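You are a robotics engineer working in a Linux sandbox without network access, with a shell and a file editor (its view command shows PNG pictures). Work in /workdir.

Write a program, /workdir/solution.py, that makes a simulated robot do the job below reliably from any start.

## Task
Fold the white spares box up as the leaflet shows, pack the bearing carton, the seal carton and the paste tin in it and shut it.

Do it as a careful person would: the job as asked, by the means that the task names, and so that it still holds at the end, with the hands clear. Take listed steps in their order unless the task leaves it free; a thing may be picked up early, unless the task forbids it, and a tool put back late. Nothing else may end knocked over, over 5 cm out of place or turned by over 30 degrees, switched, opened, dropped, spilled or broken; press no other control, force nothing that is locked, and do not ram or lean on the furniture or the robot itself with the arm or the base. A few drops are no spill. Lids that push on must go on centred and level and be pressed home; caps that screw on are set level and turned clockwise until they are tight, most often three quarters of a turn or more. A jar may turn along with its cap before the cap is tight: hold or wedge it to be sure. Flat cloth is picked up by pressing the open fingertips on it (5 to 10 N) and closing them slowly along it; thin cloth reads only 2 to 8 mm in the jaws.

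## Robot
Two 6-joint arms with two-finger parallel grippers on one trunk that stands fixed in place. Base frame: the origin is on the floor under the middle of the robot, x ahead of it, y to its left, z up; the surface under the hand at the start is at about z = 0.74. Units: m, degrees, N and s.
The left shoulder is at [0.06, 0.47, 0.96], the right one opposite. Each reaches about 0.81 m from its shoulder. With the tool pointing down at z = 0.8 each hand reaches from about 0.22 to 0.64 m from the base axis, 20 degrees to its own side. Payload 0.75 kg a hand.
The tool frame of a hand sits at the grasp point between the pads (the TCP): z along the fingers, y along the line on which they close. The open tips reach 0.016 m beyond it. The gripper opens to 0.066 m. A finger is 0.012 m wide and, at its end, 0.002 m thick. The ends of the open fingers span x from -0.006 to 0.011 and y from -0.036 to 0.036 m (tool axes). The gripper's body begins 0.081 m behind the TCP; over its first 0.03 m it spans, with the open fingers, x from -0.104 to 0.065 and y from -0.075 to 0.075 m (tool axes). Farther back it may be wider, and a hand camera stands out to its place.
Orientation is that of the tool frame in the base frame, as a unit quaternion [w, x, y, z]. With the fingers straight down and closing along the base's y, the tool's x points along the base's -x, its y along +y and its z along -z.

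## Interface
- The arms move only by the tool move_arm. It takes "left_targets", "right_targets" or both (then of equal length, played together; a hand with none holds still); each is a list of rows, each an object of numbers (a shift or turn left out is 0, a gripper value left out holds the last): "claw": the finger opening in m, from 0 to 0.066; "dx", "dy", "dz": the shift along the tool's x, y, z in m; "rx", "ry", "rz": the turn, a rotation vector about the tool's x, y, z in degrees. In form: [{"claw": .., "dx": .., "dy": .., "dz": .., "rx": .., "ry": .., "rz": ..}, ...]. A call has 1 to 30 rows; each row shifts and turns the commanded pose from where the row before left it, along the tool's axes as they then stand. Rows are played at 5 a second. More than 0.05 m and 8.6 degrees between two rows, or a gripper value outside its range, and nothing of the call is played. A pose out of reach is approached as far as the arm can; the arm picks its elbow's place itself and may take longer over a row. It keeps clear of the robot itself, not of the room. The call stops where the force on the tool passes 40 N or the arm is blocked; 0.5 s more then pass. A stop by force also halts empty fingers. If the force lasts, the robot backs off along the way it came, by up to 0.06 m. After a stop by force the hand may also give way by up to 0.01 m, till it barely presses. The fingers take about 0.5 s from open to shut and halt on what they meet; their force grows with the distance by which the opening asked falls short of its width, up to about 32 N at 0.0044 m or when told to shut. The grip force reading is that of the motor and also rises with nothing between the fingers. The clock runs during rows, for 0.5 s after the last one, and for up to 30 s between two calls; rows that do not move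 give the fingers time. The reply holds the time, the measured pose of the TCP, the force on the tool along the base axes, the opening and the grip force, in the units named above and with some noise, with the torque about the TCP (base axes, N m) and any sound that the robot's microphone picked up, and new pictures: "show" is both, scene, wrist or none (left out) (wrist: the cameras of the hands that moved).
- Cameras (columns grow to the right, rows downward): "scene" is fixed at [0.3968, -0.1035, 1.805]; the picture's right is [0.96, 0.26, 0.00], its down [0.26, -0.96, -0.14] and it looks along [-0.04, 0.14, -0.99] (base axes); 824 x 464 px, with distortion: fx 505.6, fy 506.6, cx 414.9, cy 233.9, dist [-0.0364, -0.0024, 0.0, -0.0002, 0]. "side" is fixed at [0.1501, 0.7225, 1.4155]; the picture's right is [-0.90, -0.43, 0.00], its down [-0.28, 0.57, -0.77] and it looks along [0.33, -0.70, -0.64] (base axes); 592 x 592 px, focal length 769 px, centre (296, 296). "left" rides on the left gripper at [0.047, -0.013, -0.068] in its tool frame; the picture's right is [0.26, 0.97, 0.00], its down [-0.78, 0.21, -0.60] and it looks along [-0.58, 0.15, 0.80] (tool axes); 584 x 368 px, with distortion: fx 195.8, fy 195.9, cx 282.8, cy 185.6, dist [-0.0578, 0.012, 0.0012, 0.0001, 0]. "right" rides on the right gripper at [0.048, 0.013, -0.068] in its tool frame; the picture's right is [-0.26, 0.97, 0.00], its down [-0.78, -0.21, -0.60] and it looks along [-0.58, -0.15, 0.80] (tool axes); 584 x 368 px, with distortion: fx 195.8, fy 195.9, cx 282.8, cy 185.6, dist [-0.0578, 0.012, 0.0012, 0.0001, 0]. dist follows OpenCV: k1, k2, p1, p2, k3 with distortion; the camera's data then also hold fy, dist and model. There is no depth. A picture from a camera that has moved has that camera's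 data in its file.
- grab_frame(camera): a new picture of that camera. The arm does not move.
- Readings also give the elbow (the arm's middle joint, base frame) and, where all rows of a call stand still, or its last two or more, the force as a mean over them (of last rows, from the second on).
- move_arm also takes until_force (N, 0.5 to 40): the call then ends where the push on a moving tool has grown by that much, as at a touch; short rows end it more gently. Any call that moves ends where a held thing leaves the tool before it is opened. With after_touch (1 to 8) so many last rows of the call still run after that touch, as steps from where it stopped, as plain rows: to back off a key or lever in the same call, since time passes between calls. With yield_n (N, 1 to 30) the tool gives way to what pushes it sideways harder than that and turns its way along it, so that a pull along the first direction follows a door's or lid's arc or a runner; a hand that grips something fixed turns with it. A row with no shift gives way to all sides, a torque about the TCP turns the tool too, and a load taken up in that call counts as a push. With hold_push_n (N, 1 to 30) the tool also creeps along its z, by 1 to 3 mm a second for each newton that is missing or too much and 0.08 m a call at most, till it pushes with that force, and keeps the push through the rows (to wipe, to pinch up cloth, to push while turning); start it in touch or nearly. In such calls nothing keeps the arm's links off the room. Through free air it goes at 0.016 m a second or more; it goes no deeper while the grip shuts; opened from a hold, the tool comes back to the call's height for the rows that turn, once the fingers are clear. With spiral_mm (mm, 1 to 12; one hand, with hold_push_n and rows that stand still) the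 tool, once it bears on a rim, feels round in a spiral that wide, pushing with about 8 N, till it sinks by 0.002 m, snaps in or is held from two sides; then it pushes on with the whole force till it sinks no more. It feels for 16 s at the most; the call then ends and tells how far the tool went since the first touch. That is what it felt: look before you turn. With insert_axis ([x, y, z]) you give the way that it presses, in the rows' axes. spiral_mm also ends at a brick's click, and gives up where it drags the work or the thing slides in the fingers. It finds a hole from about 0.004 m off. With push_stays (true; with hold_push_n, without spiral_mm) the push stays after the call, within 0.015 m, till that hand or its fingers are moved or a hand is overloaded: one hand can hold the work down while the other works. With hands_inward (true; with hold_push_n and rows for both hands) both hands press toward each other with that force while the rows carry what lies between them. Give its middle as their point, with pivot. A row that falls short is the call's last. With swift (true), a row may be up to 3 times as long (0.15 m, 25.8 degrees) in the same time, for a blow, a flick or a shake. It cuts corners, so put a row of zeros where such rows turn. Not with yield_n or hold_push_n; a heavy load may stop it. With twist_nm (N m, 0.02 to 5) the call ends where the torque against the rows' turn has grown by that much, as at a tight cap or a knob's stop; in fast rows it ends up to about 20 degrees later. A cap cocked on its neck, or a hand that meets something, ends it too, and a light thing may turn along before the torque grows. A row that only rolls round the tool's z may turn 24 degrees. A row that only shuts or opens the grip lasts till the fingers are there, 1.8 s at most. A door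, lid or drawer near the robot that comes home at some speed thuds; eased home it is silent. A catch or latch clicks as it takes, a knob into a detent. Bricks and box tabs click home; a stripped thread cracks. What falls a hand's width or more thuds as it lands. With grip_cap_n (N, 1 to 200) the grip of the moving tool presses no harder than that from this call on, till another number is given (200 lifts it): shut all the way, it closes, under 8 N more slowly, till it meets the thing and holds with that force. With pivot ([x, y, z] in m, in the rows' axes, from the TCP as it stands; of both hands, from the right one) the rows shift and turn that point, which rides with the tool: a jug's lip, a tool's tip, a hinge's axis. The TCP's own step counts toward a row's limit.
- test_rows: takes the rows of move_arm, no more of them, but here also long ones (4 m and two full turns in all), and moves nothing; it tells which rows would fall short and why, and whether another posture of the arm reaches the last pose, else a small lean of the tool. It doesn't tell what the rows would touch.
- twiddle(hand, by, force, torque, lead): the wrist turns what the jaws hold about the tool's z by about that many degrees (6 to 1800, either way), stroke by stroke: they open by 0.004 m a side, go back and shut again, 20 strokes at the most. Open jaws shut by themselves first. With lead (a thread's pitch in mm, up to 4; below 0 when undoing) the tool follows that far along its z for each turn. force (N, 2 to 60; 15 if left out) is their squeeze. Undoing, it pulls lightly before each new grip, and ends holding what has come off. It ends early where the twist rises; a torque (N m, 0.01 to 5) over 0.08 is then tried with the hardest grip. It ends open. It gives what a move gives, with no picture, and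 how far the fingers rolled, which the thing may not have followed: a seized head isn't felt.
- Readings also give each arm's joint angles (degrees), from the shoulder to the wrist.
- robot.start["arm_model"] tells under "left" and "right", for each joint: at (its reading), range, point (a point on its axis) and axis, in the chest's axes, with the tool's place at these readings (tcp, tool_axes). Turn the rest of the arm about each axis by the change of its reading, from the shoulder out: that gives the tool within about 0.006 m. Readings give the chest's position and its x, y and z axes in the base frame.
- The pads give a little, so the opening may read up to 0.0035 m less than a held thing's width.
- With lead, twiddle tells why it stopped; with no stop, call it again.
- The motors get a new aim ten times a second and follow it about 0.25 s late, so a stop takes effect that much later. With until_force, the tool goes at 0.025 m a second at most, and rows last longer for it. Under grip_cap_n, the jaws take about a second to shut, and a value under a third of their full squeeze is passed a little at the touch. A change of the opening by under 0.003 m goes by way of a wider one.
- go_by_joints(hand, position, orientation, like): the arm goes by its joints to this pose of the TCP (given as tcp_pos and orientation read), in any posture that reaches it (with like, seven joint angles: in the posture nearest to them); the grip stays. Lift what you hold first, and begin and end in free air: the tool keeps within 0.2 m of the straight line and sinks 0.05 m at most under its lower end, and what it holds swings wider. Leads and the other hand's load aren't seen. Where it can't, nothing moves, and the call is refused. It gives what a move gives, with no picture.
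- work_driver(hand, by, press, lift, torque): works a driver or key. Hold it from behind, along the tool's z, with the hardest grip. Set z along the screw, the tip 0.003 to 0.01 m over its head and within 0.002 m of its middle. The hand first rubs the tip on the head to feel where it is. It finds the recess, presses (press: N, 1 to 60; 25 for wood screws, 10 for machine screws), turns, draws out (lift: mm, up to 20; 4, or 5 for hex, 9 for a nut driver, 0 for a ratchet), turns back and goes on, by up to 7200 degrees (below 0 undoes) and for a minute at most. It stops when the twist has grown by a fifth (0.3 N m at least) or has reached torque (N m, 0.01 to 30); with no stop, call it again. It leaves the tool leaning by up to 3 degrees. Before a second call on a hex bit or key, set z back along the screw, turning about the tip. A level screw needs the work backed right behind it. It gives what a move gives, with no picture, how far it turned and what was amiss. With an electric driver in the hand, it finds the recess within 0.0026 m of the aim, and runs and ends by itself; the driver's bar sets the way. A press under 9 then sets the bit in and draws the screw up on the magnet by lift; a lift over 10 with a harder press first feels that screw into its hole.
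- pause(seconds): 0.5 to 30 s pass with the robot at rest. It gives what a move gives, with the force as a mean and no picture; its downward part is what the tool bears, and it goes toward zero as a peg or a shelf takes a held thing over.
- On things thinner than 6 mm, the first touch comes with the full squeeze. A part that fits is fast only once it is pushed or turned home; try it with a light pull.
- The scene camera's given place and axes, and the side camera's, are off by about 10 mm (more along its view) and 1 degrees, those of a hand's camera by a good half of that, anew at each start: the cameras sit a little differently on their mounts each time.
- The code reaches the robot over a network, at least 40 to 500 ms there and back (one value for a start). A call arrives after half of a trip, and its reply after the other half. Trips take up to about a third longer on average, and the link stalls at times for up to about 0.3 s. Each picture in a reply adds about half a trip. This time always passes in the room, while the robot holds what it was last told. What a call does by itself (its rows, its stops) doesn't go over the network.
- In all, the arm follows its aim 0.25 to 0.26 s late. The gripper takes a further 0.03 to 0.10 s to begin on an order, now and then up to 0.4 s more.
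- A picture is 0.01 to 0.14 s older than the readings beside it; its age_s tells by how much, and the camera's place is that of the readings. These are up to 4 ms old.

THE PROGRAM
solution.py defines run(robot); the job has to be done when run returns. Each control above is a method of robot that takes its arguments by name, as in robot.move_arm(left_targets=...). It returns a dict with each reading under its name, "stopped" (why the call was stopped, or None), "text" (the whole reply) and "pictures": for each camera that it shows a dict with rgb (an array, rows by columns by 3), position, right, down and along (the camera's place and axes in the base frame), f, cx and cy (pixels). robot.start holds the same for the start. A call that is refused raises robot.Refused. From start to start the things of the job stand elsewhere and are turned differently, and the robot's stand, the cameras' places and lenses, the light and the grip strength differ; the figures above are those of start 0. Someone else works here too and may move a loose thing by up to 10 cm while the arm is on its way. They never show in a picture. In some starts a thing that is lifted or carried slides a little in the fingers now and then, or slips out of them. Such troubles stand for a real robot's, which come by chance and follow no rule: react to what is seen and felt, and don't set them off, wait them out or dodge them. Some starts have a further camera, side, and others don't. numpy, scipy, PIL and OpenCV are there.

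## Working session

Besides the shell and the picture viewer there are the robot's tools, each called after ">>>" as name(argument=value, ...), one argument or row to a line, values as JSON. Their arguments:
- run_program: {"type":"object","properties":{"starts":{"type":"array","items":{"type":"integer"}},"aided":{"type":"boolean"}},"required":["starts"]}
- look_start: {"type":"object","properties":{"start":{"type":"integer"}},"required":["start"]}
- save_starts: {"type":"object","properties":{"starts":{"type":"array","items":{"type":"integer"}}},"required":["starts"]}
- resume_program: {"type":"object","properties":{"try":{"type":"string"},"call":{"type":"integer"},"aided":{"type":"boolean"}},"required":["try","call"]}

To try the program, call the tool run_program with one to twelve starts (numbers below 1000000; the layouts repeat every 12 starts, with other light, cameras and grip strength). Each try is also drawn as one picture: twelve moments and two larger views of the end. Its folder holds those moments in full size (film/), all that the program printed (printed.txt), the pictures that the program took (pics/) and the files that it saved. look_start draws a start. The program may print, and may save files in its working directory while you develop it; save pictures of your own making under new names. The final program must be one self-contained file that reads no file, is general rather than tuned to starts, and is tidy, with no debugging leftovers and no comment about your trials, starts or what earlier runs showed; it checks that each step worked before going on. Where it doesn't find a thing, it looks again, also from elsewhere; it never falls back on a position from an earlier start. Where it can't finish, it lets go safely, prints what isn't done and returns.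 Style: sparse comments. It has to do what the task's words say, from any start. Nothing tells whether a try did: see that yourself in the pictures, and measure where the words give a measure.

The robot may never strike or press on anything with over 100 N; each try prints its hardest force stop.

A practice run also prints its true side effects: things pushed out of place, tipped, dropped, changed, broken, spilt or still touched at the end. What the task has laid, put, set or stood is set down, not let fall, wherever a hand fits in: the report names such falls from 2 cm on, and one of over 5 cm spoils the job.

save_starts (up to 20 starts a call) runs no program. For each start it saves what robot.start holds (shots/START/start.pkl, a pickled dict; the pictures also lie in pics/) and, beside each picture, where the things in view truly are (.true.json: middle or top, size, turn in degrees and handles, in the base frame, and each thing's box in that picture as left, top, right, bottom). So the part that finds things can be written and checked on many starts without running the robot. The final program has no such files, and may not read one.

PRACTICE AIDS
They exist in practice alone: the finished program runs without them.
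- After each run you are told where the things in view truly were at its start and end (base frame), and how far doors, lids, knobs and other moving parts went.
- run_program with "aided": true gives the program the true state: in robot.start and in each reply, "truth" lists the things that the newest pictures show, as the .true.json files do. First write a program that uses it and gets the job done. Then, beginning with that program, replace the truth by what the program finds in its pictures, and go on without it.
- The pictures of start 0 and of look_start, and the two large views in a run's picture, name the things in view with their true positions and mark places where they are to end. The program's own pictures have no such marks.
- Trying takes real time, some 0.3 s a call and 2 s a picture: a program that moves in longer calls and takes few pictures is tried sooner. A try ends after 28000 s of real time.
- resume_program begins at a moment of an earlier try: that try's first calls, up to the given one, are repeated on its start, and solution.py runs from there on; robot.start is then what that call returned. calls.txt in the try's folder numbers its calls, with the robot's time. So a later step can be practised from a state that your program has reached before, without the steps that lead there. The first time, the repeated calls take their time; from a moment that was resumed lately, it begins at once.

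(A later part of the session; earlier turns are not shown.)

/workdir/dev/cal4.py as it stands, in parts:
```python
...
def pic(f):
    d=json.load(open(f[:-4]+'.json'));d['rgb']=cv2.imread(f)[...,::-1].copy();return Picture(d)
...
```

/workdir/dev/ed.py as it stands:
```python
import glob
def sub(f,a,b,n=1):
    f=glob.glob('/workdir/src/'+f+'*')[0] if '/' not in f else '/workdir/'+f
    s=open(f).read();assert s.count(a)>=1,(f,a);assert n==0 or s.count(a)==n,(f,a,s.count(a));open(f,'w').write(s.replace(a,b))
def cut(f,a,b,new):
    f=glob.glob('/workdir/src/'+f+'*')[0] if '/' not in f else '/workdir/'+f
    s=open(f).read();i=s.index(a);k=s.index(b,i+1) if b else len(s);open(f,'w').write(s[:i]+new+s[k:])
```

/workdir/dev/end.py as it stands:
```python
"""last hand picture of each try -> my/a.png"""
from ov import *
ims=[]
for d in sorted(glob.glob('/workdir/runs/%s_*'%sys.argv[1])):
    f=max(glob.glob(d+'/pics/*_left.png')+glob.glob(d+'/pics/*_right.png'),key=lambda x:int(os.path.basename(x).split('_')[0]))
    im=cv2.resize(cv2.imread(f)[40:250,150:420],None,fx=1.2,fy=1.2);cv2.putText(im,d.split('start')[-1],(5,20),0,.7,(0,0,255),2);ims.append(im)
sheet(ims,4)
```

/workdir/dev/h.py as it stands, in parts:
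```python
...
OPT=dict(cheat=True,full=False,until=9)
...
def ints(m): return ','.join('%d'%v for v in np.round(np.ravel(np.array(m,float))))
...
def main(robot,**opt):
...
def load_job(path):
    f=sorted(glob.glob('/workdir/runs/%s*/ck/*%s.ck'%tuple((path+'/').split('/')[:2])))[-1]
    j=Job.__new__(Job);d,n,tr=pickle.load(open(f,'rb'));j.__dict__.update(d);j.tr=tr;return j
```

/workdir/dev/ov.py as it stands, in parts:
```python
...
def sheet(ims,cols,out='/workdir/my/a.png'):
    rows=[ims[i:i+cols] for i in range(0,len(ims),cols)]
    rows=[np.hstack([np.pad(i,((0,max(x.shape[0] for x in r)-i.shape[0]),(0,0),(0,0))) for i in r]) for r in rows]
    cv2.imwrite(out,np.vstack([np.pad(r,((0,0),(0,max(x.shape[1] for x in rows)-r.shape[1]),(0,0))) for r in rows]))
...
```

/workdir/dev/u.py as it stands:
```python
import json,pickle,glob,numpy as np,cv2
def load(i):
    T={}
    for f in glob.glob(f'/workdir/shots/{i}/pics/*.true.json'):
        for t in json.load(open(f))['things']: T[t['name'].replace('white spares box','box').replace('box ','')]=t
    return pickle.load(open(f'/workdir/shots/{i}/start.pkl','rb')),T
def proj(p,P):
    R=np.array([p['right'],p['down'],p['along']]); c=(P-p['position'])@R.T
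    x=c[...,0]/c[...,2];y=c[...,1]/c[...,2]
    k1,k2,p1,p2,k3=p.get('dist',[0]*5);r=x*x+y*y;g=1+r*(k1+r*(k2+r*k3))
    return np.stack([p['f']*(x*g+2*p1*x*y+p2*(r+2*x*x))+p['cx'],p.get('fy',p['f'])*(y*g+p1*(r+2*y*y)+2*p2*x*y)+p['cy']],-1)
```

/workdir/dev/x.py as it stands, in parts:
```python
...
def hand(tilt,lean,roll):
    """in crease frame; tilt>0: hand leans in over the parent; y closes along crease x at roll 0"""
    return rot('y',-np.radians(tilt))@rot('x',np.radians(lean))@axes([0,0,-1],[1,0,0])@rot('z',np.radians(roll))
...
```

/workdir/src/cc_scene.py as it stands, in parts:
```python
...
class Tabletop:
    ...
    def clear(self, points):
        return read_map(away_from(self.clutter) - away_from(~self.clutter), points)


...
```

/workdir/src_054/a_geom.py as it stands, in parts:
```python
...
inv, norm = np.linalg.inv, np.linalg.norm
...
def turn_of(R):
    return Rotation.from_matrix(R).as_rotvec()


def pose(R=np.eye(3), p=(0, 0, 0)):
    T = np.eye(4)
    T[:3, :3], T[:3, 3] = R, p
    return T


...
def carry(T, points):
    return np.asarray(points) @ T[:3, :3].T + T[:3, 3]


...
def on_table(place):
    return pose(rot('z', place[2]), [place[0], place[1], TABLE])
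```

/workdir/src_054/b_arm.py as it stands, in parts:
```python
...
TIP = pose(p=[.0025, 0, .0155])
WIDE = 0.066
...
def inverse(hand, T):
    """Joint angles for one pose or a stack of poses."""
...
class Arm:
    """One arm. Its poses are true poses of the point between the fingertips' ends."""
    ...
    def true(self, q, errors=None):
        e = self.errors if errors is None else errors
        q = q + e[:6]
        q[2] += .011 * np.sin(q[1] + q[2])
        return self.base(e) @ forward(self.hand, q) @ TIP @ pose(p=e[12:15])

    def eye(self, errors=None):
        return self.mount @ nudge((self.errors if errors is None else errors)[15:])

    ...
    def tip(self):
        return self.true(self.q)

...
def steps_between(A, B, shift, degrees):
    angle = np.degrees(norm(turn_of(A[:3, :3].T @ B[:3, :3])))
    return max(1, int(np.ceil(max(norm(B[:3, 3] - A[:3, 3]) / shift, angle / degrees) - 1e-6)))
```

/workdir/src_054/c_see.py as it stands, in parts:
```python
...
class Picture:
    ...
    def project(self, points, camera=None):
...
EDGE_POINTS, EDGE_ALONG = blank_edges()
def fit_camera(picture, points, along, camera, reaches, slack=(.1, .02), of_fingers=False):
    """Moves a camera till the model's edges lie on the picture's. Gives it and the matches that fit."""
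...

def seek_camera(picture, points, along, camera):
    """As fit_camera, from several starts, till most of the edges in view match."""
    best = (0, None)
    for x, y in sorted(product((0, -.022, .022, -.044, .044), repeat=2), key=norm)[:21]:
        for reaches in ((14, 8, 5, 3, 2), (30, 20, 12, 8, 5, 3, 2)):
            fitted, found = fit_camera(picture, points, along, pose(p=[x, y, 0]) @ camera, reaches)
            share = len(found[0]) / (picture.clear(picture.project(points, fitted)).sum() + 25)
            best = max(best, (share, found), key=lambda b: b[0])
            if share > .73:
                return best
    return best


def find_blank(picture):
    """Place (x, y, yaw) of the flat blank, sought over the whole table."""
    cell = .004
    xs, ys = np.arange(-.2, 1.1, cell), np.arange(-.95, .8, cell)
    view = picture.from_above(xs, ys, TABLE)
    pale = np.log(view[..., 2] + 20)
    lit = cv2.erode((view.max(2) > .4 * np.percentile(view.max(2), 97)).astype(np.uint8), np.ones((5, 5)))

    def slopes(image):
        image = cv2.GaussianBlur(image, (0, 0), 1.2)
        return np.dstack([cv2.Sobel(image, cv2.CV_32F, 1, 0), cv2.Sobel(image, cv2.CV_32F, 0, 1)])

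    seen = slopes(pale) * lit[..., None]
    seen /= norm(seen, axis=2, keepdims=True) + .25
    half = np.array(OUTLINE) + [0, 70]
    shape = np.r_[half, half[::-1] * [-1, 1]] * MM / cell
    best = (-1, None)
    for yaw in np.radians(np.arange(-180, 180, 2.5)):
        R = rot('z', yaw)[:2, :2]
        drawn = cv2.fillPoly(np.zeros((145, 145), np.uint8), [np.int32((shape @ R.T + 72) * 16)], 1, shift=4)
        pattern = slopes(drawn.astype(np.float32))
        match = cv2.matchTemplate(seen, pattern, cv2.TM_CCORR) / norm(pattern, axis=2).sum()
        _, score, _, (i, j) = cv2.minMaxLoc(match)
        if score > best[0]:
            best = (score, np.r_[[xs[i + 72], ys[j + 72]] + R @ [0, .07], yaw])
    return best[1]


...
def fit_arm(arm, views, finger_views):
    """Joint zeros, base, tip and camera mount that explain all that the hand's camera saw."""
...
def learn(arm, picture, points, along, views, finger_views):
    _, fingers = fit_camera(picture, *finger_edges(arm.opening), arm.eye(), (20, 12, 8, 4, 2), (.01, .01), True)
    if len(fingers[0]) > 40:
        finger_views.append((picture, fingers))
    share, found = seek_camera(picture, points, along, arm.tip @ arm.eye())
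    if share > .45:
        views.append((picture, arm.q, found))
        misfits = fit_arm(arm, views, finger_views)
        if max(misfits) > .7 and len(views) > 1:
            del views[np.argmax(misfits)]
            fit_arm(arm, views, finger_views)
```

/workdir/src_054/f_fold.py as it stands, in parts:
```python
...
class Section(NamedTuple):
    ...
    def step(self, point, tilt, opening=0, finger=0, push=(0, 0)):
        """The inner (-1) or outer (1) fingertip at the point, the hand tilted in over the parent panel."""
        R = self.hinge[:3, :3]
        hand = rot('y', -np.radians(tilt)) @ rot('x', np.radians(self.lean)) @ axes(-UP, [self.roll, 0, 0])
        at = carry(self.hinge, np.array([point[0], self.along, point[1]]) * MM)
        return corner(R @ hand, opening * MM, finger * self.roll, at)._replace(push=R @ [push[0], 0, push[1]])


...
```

View /workdir/my/a.png

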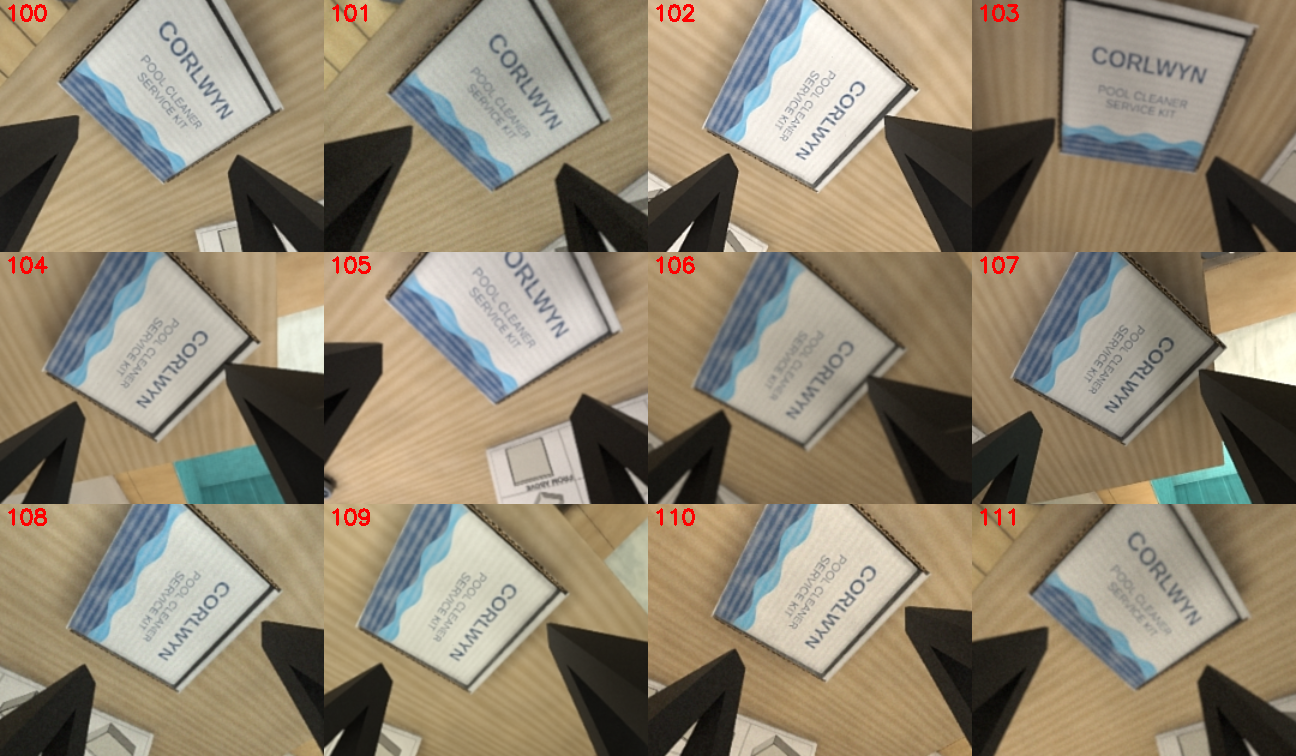

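View /workdir/runs/054_start104/film.png

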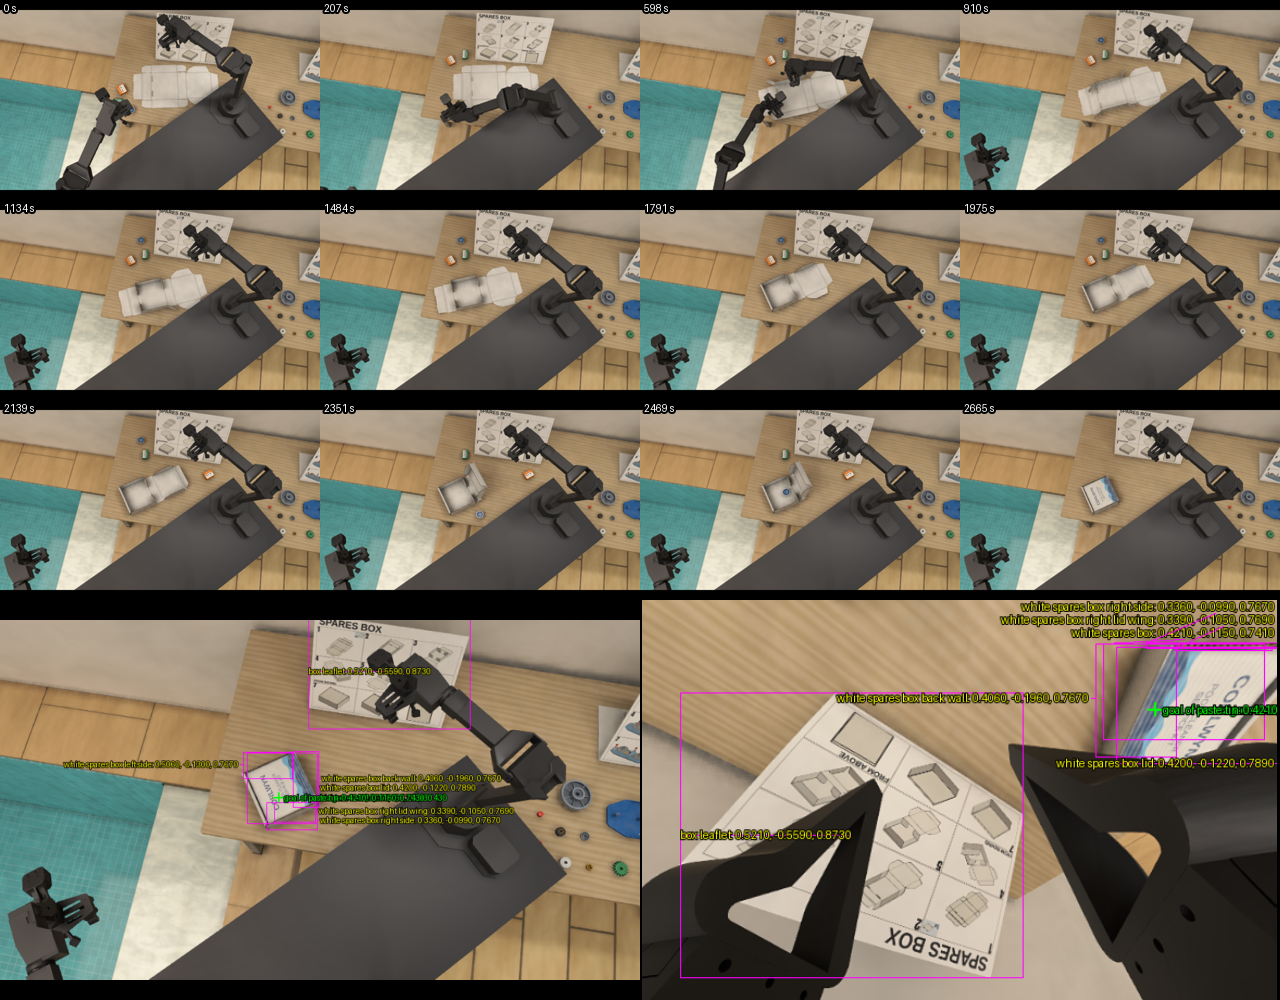

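```bash
cd /workdir; cat > dev/leaf.py <<'EOF'
from ov import *
d='/workdir/runs/054_start104';fs=sorted(glob.glob(d+'/pics/*_scene.png'),key=lambda x:int(os.path.basename(x).split('_')[0]))
ref=cv2.imread(fs[3],0);t=ref[75:115,405:440];last=None
for f in fs[3:]:
    r=cv2.matchTemplate(cv2.imread(f,0)[50:140,380:465],t,cv2.TM_CCOEFF_NORMED);_,s,_,p=cv2.minMaxLoc(r)
    if s>.6 and p!=last: print(os.path.basename(f),p,'%.2f'%s);last=p
print([int(os.path.basename(x).split('_')[0]) for x in fs])
EOF
dev/py dev/leaf.py; grep -A9 '## fold_lid' runs/050_start68/log.txt | sed 's/:.*=>/ =>/' | cut -c1-140;  grep 'wing\|slide' runs/051_start80/log.txt | sed 's/:.*=>/ =>/' | cut -c1-140
```

```text
012_scene.png (25, 25) 1.00
294_scene.png (22, 12) 0.72
1178_scene.png (23, 13) 0.74
[0, 5, 9, 12, 60, 64, 68, 71, 106, 135, 168, 191, 213, 230, 264, 294, 332, 355, 382, 410, 433, 459, 465, 480, 508, 534, 562, 568, 594, 600, 627, 633, 659, 683, 709, 724, 749, 776, 782, 799, 846, 868, 888, 909, 930, 945, 966, 986, 1007, 1023, 1045, 1061, 1082, 1102, 1122, 1150, 1178, 1204, 1250, 1256, 1272, 1301, 1318, 1349, 1380, 1432]
## fold_lid t=1371 
722 wing+ R 10,-10,-1 8 33,47,43 => 392,-164,-26  0.79/64 (ck 744) 
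744 wing+ R 10,-10,-1 21 47,46,84 => 390,-162,-27 Wf32 0.78/63 (ck 764) 
764 wing+ R 10,-10,-1 29 47,22,131 => 387,-160,-27 Wf71 0.74/59 (ck 785) 
785 wing+ R 10,-10,-1 44 40,7,172 => 383,-157,-28 Wf94 0.70/59 (ck 806) 
806 slide R 0,0,1 425,-120,-10 => 425,-117,-10  0.76/111 (ck 821) 
821 wing- R -10,10,-1 8 33,47,43 => 434,-119,-10  0.76/69 (ck 842) 
842 wing- R -10,10,-1 22 47,43,90 => 442,-120,-11 Wn38 0.72/32 (ck 862) 
862 wing- R -10,0,-1 28 40,23,124 => 449,-121,-11 Wn64 0.69/65 (ck 884) 
884 wing- R -10,0,1 42 26,9,172 => 461,-122,-11 Wn94 0.72/71 (ck 905) 
297 slide R -60,30,1 390,-160,-20 => 388,-157,-20  0.89/49 (ck 315) l 7 0.89 0,0,0; r 7 0.89 0,0,0; 
475 slide R 0,0,1 385,-175,-20 => 385,-176,-20  0.75/98 (ck 490) 
743 slide R 0,0,1 396,-170,-23 => 396,-171,-23  0.81/110 (ck 760) 
808 wing+ R 10,-10,-1 8 33,47,43 => 396,-172,-24  0.83/56 (ck 833) 
833 wing+ R 10,-10,-1 22 47,45,87 => 392,-169,-26 Wf43 0.83/50 (ck 853) 
853 wing+ R 10,-10,-1 30 47,23,131 => 388,-166,-26 Wf73 0.81/67 (ck 874) 
874 wing+ R 10,-10,-1 44 40,7,172 => 384,-162,-27 Wf95 0.77/59 (ck 895) 
895 slide R 0,0,1 425,-120,-10 => 424,-119,-10  0.79/99 (ck 910) 
910 wing- R -10,10,-1 8 33,47,43 => 433,-122,-11 Wn16 0.77/58 (ck 930) 
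930 wing- R -10,10,-1 23 47,41,97: 16 o61 e-6,1,0 F29 | 29 o56 e1,2,0 F23 | 46 o53 e3,4,0 F27 | 63 o49 e4,4,1 F31 | 82 o45 e5,3,3 F35 | 
953 wing- R -10,0,-1 31 40,26,124 => 459,-126,-10 Wn66 0.69/67 (ck 974) 
974 slide R 0,0,1 425,-120,-10 => 424,-118,-10  0.72/97 (ck 989) 
989 wing- R -10,0,1 44 26,9,172 => 433,-118,-9 Wn93 0.77/72 (ck 1010) 
1147 slide R 0,0,1 420,-125,-11 => 421,-125,-11  0.68/95 (ck 1163) 
```

```bash
cd /workdir; dev/py - <<'EOF'
from ov import *
d='/workdir/runs/054_start104/pics/'
ims=[cv2.resize(cv2.imread(d+'%03d_scene.png'%n)[60:330,260:640],None,fx=1.1,fy=1.1) for n in (168,191,213,230,264,294)]
sheet(ims,3)
EOF
ls runs/054_start104/pics | grep png | awk -F_ '$1>228 && $1<296' | tr '\n' ' '; sed -n 264,296p runs/054_start104/calls.txt | tr '\n' ';'; sed -n '/## fold_sides/,/## fold_ears/p' runs/050_start68/log.txt | grep -v 'carton\|tin' | sed 's/:.*=>/ =>/' | cut -c1-140
```

```text
230_scene.png 233_left.png 237_left.png 243_left.png 248_left.png 255_left.png 260_left.png 264_scene.png 267_right.png 271_right.png 276_right.png 282_right.png 288_right.png 294_scene.png 264 477.2 s move_arm;265 478.2 s move_arm;266 478.3 s grab_frame;267 481.9 s move_arm;268 485.8 s move_arm;269 487.1 s move_arm;270 488.1 s move_arm;271 488.2 s grab_frame;272 489.7 s move_arm;273 494.0 s move_arm;274 495.2 s move_arm;275 496.2 s move_arm;276 496.2 s grab_frame;277 497.8 s move_arm;278 503.0 s move_arm;279 503.8 s move_arm;280 504.8 s move_arm;281 504.9 s grab_frame;282 508.6 s move_arm;283 512.4 s move_arm;284 513.6 s move_arm;285 514.6 s move_arm;286 514.7 s grab_frame;287 515.9 s move_arm;288 519.6 s move_arm;289 521.0 s move_arm;290 522.0 s move_arm;291 522.1 s grab_frame;292 523.6 s move_arm;293 528.0 s move_arm;294 528.9 s go_by_joints;295 529.0 s grab_frame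;296 532.9 s move_arm;## fold_sides t=98 
149 side- R 0,0,1 8 33,55,42 => 394,-277,-35 Sn-0 0.88/130 (ck 171) 
171 side- R 0,0,1 8 33,55,41: 0 o54 e-4,0,0 F20 | 10 o54 e-3,0,0 F23 | 19 o53 e-2,0,-1 F23 | 28 o53 e0,2,-1 F25 | 37 o52 e0,2,-1 F29 | 
   [183] stopped in row 3 (right hand): the force on the tool passed its limit at 40 N (the readings are from after the stop)

184 TROUBLE no side is up (an arm was stopped in row 3 (right hand) => 400,-278,-35 Sn12 0.85/103 (ck 194) 
194 side- R 0,0,1 14 47,51,75 => 403,-281,-34 Sn29 0.78/46 (ck 214) 
214 slide R -60,30,1 390,-160,-20 => 389,-160,-21 Sn31 0.83/48 (ck 230) l 6 0.84 0,0,0; r 7 0.84 0,0,0; 
302 side+ R 0,0,-1 8 33,55,42 => 383,-159,-21  0.83/104 (ck 324) 
324 side+ R 0,0,-1 14 47,52,73 => 372,-157,-21  0.82/80 (ck 345) 
345 side+ R -30,0,1 0 -40,60,35,-30,0 => 368,-156,-22 Sf83 0.71/125 (ck 376) 
376 side- L -60,20,1 0 0,-60,8,-60,45 => 369,-158,-24 Sn89 0.70/150 (ck 408) 
## fold_ears t=717 => 369,-158,-24  0.70/37 (ck 414) 
```

View /workdir/my/a.png

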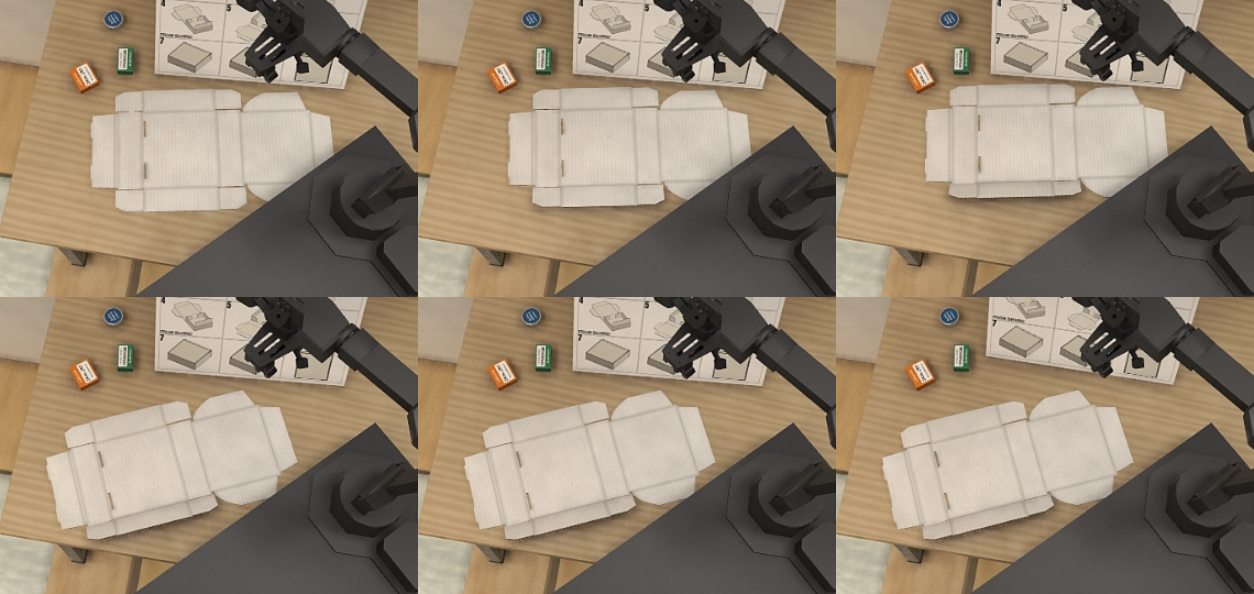

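```bash
cd /workdir; dev/py - <<'EOF'
from ov import *
import json
d='/workdir/runs/054_start104/pics/'
ims=[cv2.resize(cv2.imread(d+'%03d_right.png'%n),None,fx=.7,fy=.7) for n in (267,271,276,282,288)]
for n in (267,271,276,282,288): print(n,json.load(open(d+'%03d_right.json'%n))['position'])
sheet(ims,3)
for name in ('050_start68/0230','051_start80/0315','049_start20/0045','050_start71/','050_start63/','050_start62/'):
    j=load_job(name);T,half=j.table.boards[0];print(name,ints(T[:3,3]*1e3),ints(half*1e3),'%.0f'%np.degrees(np.arctan2(T[1,0],T[0,0])),ints(carry(T,[[-.06,-half[1],-.16],[-.06,half[1],-.16]])*1e3),{k:v for k,v in j.tr['leaflet'].items() if k in('centre','yaw','size')})
EOF
grep -o '!GAP[a-z0-9-]*' runs/05[01]*/log.txt | sed 's/runs.//;s/.log.txt//' | tr '\n' ' '
```

```text
267 [0.2914, -0.2906, 0.9526]
271 [0.323, -0.4258, 0.8604]
276 [0.4901, -0.3623, 1.038]
282 [0.5554, -0.1133, 0.9631]
288 [0.5585, -0.3735, 0.973]
050_start68/0230 516,-576,860 60,210,170 -41 286,-653,740,563,-337,740 {'centre': [0.504, -0.549, 0.873], 'size': [0.42, 0.193, 0.265], 'yaw': -131.0}
051_start80/0315 517,-569,860 60,210,170 -41 287,-647,740,564,-331,740 {'centre': [0.504, -0.549, 0.873], 'size': [0.42, 0.193, 0.265], 'yaw': -131.0}
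049_start20/0045 520,-565,860 60,210,170 -40 292,-647,740,562,-326,740 {'centre': [0.504, -0.549, 0.873], 'size': [0.42, 0.193, 0.265], 'yaw': -131.0}
050_start71/ 658,-489,860 60,210,170 -27 454,-621,740,645,-247,740 {'centre': [0.644, -0.479, 0.873], 'size': [0.42, 0.193, 0.265], 'yaw': -117.0}
050_start63/ 803,28,860 60,210,170 -15 630,-142,740,742,263,740 {'centre': [0.783, 0.044, 0.873], 'size': [0.42, 0.193, 0.265], 'yaw': -105.0}
050_start62/ 804,4,860 60,210,170 8 713,-221,740,653,194,740 {'centre': [0.782, 0.005, 0.873], 'size': [0.42, 0.193, 0.265], 'yaw': -83.0}
```

View /workdir/my/a.png

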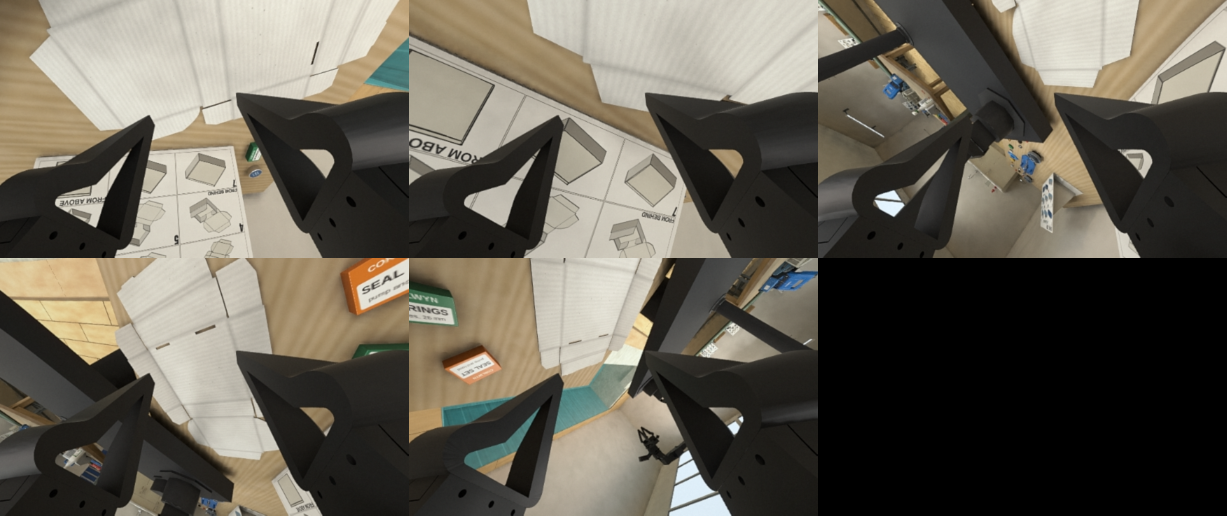

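```bash
cd /workdir; cat >> dev/h.py <<'EOF'
_learn=learn
def learn(arm,picture,points,along,views,fv):
    before=arm.tip;n=len(views);_learn(arm,picture,points,along,views,fv)
    off=norm((before-arm.step.pose)[:3,3])
    if OPT.get('cal') or off>.02: print('\n  !VIEW' if off>.02 else '\n  view',arm.hand,'plan',ints(arm.step.pose[:3,3]*1e3),'at',ints(before[:3,3]*1e3),'now',ints(arm.tip[:3,3]*1e3),'q',ints(np.degrees(arm.q)),'cmd',ints(np.degrees(inverse(arm.hand,arm.command))),n,len(views),end=' ')
EOF
cat > solution.py <<'EOF'
import sys; sys.path.insert(0,'/workdir/dev')
import h
def run(robot): h.main(robot,cheat=False,full=False,cal=True,until=1)
EOF
cat runs/054_start104/pics/276_right.json; echo; ls runs/050_start68/pics | grep right.json | awk -F_ '$1>255 && $1<300' | while read f; do python3 -c "import json;print('$f',json.load(open('runs/050_start68/pics/$f'))['position'])"; done
```

```text
{"position": [0.4901, -0.3623, 1.038], "right": [0.5525, -0.525, -0.6474], "down": [-0.0096, -0.7807, 0.6249], "along": [-0.8335, -0.339, -0.4363], "f": 195.8, "cx": 282.8, "cy": 185.6, "fy": 195.9, "dist": [-0.0578, 0.012, 0.0012, 0.0001, 0], "model": "radial", "age_s": 0.137}
259_right.json [0.1769, -0.1289, 0.9017]
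```

>>> run_program(
  starts=[104],
  aided=true,
)

```text
start 104: the program ran to its end; ended at 860 s after 467 calls; force stops 1, the hardest at 40 N; side effects: none; picture: runs/055_start104/film.png
truly, at the start (base frame, m): white spares box middle [0.392, -0.271, 0.741], turned 146.0 degrees; bearing carton middle [0.469, 0.014, 0.749], turned -126.0 degrees; white spares box inside top [0.391, -0.273, 0.743], turned 146.0 degrees; seal carton middle [0.519, -0.046, 0.749], turned -6.0 degrees; paste tin middle [0.382, -0.023, 0.749], turned 176.0 degrees; box leaflet middle [0.504, -0.549, 0.873], turned -131.0 degrees; white spares box left side middle [0.485, -0.334, 0.741], turned to 0.0 degrees (shut 90.0, open 0.0); white spares box left back ear middle [0.425, -0.422, 0.741], turned to 0.0 degrees (shut 90.0, open 0.0); white spares box back wall middle [0.332, -0.36, 0.741], turned to -0.0 degrees (shut 90.0, open 0.0); white spares box left front ear middle [0.545, -0.245, 0.741], turned to -0.0 degrees (shut 90.0, open 0.0); white spares box left lid wing middle [0.358, -0.504, 0.741], turned to 0.0 degrees (shut 90.0, open 0.0); white spares box lid middle [0.275, -0.445, 0.741], turned to 0.0 degrees (shut 90.0, open 0.0); white spares box front wall middle [0.452, -0.182, 0.741], turned to -0.0 degrees (shut 90.0, open 0.0); white spares box wall top middle [0.468, -0.158, 0.741], turned to -0.0 degrees (shut 90.0, open 0.0); white spares box right side middle [0.299, -0.209, 0.741], turned to 0.0 degrees (shut 90.0, open 0.0); white spares box right back ear middle [0.24, -0.297, 0.741], turned to 0.0 degrees (shut 90.0, open 0.0)
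truly, at the end (base frame, m): white spares box middle [0.382, -0.164, 0.741], turned 155.0 degrees; bearing carton middle [0.629, -0.29, 0.749], turned 144.0 degrees; white spares box inside top [0.381, -0.165, 0.743], turned 155.0 degrees; seal carton middle [0.649, -0.196, 0.749], turned -6.0 degrees; paste tin middle [0.731, -0.324, 0.749], turned 176.0 degrees; white spares box left lid wing middle [0.385, -0.399, 0.742], turned to 0.1 degrees (shut 90.0, open 0.0); white spares box lid flap middle [0.253, -0.442, 0.742], turned to 0.0 degrees (shut 90.0, open 0.0); white spares box lid middle [0.294, -0.354, 0.742], turned to -0.1 degrees (shut 90.0, open 0.0); box leaflet middle [0.555, -0.565, 0.873], turned -142.0 degrees; white spares box left back ear middle [0.435, -0.298, 0.768], turned to -41.7 degrees (shut 90.0, open 0.0); white spares box back wall middle [0.337, -0.261, 0.742], turned to 0.1 degrees (shut 90.0, open 0.0); white spares box right lid wing middle [0.2, -0.314, 0.742], turned to 0.4 degrees (shut 90.0, open 0.0); white spares box right back ear middle [0.245, -0.213, 0.766], turned to -32.1 degrees (shut 90.0, open 0.0); white spares box left side middle [0.46, -0.199, 0.767], turned to 91.8 degrees (shut 90.0, open 0.0); white spares box right side middle [0.301, -0.126, 0.767], turned to 85.6 degrees (shut 90.0, open 0.0)
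truly, parts that move: white spares box left side turns from 90 (shut) to 0 (open) degrees: 0 at the start, 0 to 162 on the way, 91.8 at the end; white spares box left back ear turns from 90 (shut) to 0 (open) degrees: 0 at the start, -78.9 to 0.4 on the way, -41.7 at the end; white spares box back wall turns from 90 (shut) to 0 (open) degrees: -0 at the start, -0 to 0.2 on the way, 0.1 at the end; white spares box left front ear turns from 90 (shut) to 0 (open) degrees: -0 at the start, -78.8 to 0.4 on the way, -41.6 at the end; white spares box left lid wing turns from 90 (shut) to 0 (open) degrees: 0 at the start, 0 to 0.2 on the way, 0.1 at the end; white spares box lid turns from 90 (shut) to 0 (open) degrees: 0 at the start, -0.2 to 0 on the way, -0.1 at the end; white spares box front wall turns from 90 (shut) to 0 (open) degrees: -0 at the start, -0 to 0.7 on the way, 0.6 at the end; white spares box wall top turns from 90 (shut) to 0 (open) degrees: -0 at the start, -0.1 to -0 on the way, -0.1 at the end
DONE n=467 t=860 real=690 cpu=76 Sn86 Sf92 Efn-29 Eff-42 Ebn-32 Ebf-42
```

```bash
cd /workdir; grep -i 'view\|^   \[' runs/055_start104/log.txt | cut -c1-200
```

```text
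  view right plan 316,-411,870 at 318,-410,873 now 330,-426,873 q 13,-13,140,0,43,50 cmd 12,-13,140,0,42,49 0 1 
  view right plan 329,-552,790 at 330,-552,791 now 331,-552,790 q -6,3,146,-28,23,37 cmd -7,3,146,-27,23,36 1 2 
  view right plan 281,-387,800 at 283,-387,800 now 280,-386,799 q 7,-4,154,46,26,37 cmd 6,-4,154,45,26,37 2 3 
  view right plan 384,-203,790 at 383,-201,790 now 385,-204,791 q 42,18,136,-172,14,-55 cmd 42,18,137,-171,14,-56 3 4 
  view right plan 500,-281,790 at 499,-282,789 now 498,-283,786 q 25,25,127,-172,16,145 cmd 26,24,127,-171,16,144 4 5 
  view right plan 405,-422,800 at 409,-421,801 now 409,-421,801 q -1,9,137,53,23,-155 cmd -2,7,138,53,23,-155 5 6 
  view right plan 289,-344,780 at 291,-343,782 now 290,-344,781 q 32,5,144,2,25,-37 cmd 33,5,143,2,25,-37 6 6 r 6 0.90 0,0,0; 
   [154] stopped in row 7 (right hand): the force on the tool passed its limit at 40 N (the readings are from after the stop)
  view left plan 430,-54,870 at 429,-54,866 now 427,-53,863 q -55,51,44,0,64,-50 cmd -55,51,44,0,64,-50 0 1 
  view left plan 443,-70,790 at 442,-69,789 now 442,-70,789 q -61,60,45,23,54,-17 cmd -61,60,45,24,53,-18 1 2 
  view left plan 361,-39,800 at 360,-37,799 now 361,-38,800 q -52,48,64,-22,55,-74 cmd -52,48,63,-22,56,-74 2 3 
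  view left plan 310,-202,815 at 309,-201,815 now 308,-201,815 q -69,57,51,-2,29,-129 cmd -69,57,50,-2,29,-130 3 4 
  view left plan 442,-123,810 at 443,-120,803 now 443,-121,803 q -50,62,43,-34,44,123 cmd -50,58,43,-34,43,123 4 5 
  view left plan 412,-16,780 at 409,-15,778 now 409,-14,778 q -53,57,47,-3,68,40 cmd -53,55,46,-3,68,41 5 6 l 6 0.86 0,0,0; 
  view right plan 335,-307,870 at 334,-304,871 now 336,-303,872 q 30,-3,129,3,42,48 cmd 29,-3,129,3,42,47 0 1 
  view right plan 381,-442,790 at 381,-440,790 now 289,-376,728 q 12,10,134,-22,25,28 cmd 11,10,135,-23,25,28 1 1 !GAPr-3 
  view right plan 261,-386,800 at 260,-387,802 now 260,-387,802 q -9,30,84,52,101,63 cmd -9,27,84,52,101,62 1 1 
  view right plan 352,-90,790 at 353,-90,789 now 381,-111,831 q 26,38,79,55,64,99 cmd 26,36,79,56,65,99 1 1 
  view right plan 484,-139,790 at 485,-140,788 now 485,-140,788 q 21,61,50,53,64,-56 cmd 22,61,50,53,64,-55 1 1 
  view right plan 424,-298,800 at 425,-301,800 now 425,-301,800 q 5,58,47,59,95,-123 cmd 5,56,48,59,95,-123 1 1 
  view right plan 293,-249,780 at 293,-249,781 now 488,-410,750 q 21,39,78,39,90,-69 cmd 21,36,78,39,90,-69 1 1 r 1 0.86 0,0,0; 
  view right plan 335,-307,870 at 336,-305,872 now 336,-308,871 q 30,-3,129,0,43,49 cmd 30,-3,129,0,43,50 0 1 
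  view right plan 381,-442,790 at 382,-441,791 now 383,-441,791 q 11,10,134,-23,25,27 cmd 11,10,135,-23,25,28 1 2 
  view right plan 261,-386,800 at 264,-387,801 now 262,-387,800 q 2,-5,155,44,27,32 cmd 3,-5,156,45,27,32 2 3 
  view right plan 422,98,790 at 420,98,788 now 416,98,785 q 57,51,68,4,19,127 cmd 57,51,67,3,19,128 3 4 
  view right plan 519,-45,815 at 517,-45,813 now 516,-46,812 q 42,40,84,3,15,-31 cmd 42,40,83,3,15,-32 4 5 
  view right plan 424,-298,800 at 425,-298,800 now 425,-299,800 q 15,17,123,44,28,-146 cmd 15,17,123,44,28,-146 5 6 
  view right plan 293,-249,780 at 295,-248,781 now 295,-249,781 q 43,13,130,3,30,-42 cmd 43,13,130,3,30,-42 6 7 r 7 0.86 0,0,0; 
```

```bash
cd /workdir; dev/py - <<'EOF'
from ed import *
cut('c_s','def seek_camera(','def find_blank(','''def seek_camera(picture, points, along, camera, reach, degrees):
    """As fit_camera, from several starts, till most of the edges in view match for a camera near this one."""
    best = (0, None)
    starts = [xy for xy in product((0, -.022, .022, -.044, .044), repeat=2) if norm(xy) < min(reach, .05)]
    for (x, y), reaches in product(sorted(starts, key=norm), ((14, 8, 5, 3, 2), (30, 20, 12, 8, 5, 3, 2))):
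        fitted, found = fit_camera(picture, points, along, pose(p=[x, y, 0]) @ camera, reaches)
        share = len(found[0]) / (picture.clear(picture.project(points, fitted)).sum() + 25)
        if share > best[0] and steps_between(camera, fitted, reach, degrees) == 1:
            best = share, found
        if best[0] > .73:
            break
    return best


''')
cut('c_s','    share, found = seek_camera(',None,'''    share, found = seek_camera(picture, points, along, arm.tip @ arm.eye(), *((.025, 7) if views else (.08, 15)))
    if share > .45:
        before = arm.errors
        views.append((picture, arm.q, found))
        misfits = fit_arm(arm, views, finger_views)
        if max(misfits) > .7 and len(views) > 1:
            del views[np.argmax(misfits) if len(views) > 3 else -1]
            arm.errors = before
            fit_arm(arm, views, finger_views)
''')
EOF
cat > dev/recal.py <<'EOF'
"""replay the first calibration from stored pictures"""
from cal4 import pic
import h
from h import *
sb=h.steps_between;last=[]
def spy(a,b,r,d):
    last.append((norm((a-b)[:3,3])*1e3,np.degrees(norm(turn_of(a[:3,:3].T@b[:3,:3])))));return sb(a,b,r,d)
h.steps_between=spy
for d in sorted(sum((glob.glob('/workdir/runs/'+r) for r in sys.argv[1:]),[])):
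    ck=os.path.basename(sorted(glob.glob(d+'/ck/*.ck'))[0])[:4];j=load_job(os.path.basename(d)+'/'+ck);B=on_table(j.place)
    for old in j.arms:
        if not old.ready: continue
        a=Arm(old.hand);a.mount=old.mount;a.opening=WIDE;V=[];F=[];o=[]
        fs=[f for f in sorted(glob.glob(d+'/pics/0??_%s.png'%a.hand)) if 12<int(os.path.basename(f)[:3])<int(ck)-11][:7]
        for f in fs:
            p=pic(f);a.q=inverse(a.hand,p.given@inv(a.mount)@inv(TIP));T=a.tip@a.eye();h._learn(a,p,carry(B,EDGE_POINTS),EDGE_ALONG@B[:3,:3].T,V,F)
            spy(T,old.true(a.q)@old.eye(),1,1);o.append(last[-1])
        print(d[-2:]+a.hand[0],'%d/%d'%(len(V),len(fs)),ints(o[0]),ints(np.max(o[1:],0)),'%.1f'%(norm((a.tip-old.true(a.q))[:3,3])*1e3),end=' | ',flush=True)
EOF
(timeout 570 dev/py dev/recal.py '050_*' '055*' > /tmp/m0 2>&1 &  timeout 570 dev/py dev/recal.py '048_*' '049_*' > /tmp/m1 2>&1; wait); cat /tmp/m0; echo; cat /tmp/m1
```

```text
60l 7/7 4,3 1,0 0.2 | 60r 5/5 12,1 4,0 0.5 | 61l 7/7 9,3 2,1 0.3 | 61r 5/5 14,3 5,1 0.5 | 62l 7/7 10,4 2,0 0.3 | 62r 4/5 8,4 2,0 2.0 | 63l 7/7 8,4 3,1 0.5 | 63r 7/7 8,5 2,0 0.5 | 64l 7/7 9,4 2,0 0.7 | 64r 4/5 16,4 2,0 1.6 | 65l 7/7 16,2 1,0 0.4 | 65r 5/5 8,1 4,0 0.9 | 66l 7/7 5,5 1,0 0.5 | 66r 5/5 10,3 3,1 1.4 | 67l 7/7 15,6 1,0 0.2 | 67r 5/5 2,1 4,0 0.5 | 68r 6/6 11,2 2,0 0.2 | 69l 7/7 2,1 1,0 0.6 | 69r 5/5 8,3 2,0 0.8 | 70l 7/7 4,5 2,0 0.4 | 70r 4/4 7,4 4,0 0.5 | 71r 5/6 8,3 3,1 0.8 | 04r 6/6 8,2 3,0 0.5 | 
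12l 6/6 7,3 2,1 0.5 | 12r 2/2 11,1 1,0 0.6 | 13l 6/6 15,3 2,1 0.3 | 13r 3/3 11,3 4,1 0.4 | 14l 6/6 16,5 2,1 0.3 | 14r 3/3 4,3 1,0 0.8 | 15l 6/6 9,4 3,1 0.5 | 15r 3/3 6,6 2,0 0.5 | 16l 6/6 7,4 1,1 0.5 | 16r 2/2 9,4 2,0 0.1 | 17l 6/6 6,2 2,1 0.3 | 17r 3/3 12,1 1,0 0.5 | 18l 6/6 6,5 2,1 0.4 | 18r 2/2 7,2 1,0 0.7 | 19l 6/6 7,6 2,1 0.3 | 19r 2/2 18,2 8,0 0.6 | Traceback (most recent call last):
  File "/workdir/dev/recal.py", line 18, in <module>
    print(d[-2:]+a.hand[0],'%d/%d'%(len(V),len(fs)),ints(o[0]),ints(np.max(o[1:],0)),'%.1f'%(norm((a.tip-old.true(a.q))[:3,3])*1e3),end=' | ',flush=True)
                                                                    ~~~~~~^^^^^^^^^
    return _wrapreduction(a, np.maximum, 'max', axis, None, out,
                          keepdims=keepdims, initial=initial, where=where)
    return ufunc.reduce(obj, axis, dtype, out, **passkwargs)
           ~~~~~~~~~~~~^^^^^^^^^^^^^^^^^^^^^^^^^^^^^^^^^^^^^
ValueError: zero-size array to reduction operation maximum which has no identity
```

```bash
cd /workdir; dev/py - <<'EOF'
from ed import *
sub('c_s','(.025, 7)','(.023, 4)')
EOF
grep -B1 -A3 '\[154\]' runs/055_start104/log.txt | cut -c1-260
cat > solution.py <<'EOF'
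import sys; sys.path.insert(0,'/workdir/dev')
import h
def run(robot): h.main(robot,cheat=False,full=False)
EOF
cp -r src src_056
```

```text
145 side- R 0,0,1 8 33,55,42: 0 o52 e-4,-1,1 F22 | 9 o51 e-2,-1,0 F22 | 18 o51 e-1,1,0 F30 | 
   [154] stopped in row 7 (right hand): the force on the tool passed its limit at 40 N (the readings are from after the stop)

155 TROUBLE no side is up (an arm was stopped in row 7 (right hand): the force on the tool passed its limit at 40 N) 0.00 ; => 395,-276,-34 Sn4 0.90/103 (ck 165) 
165 side- R 0,0,1 12 47,54,65: 4 o59 e-6,0,1 F24 | 16 o54 e-3,1,0 F23 | 5 o52 e-1,1,-1 F27 | 5 o48 e1,2,-1 F26 | 5 o47 e3,5,-1 F25 | => 399,-279,-34 Sn4 0.89/108 (ck 185) 
```

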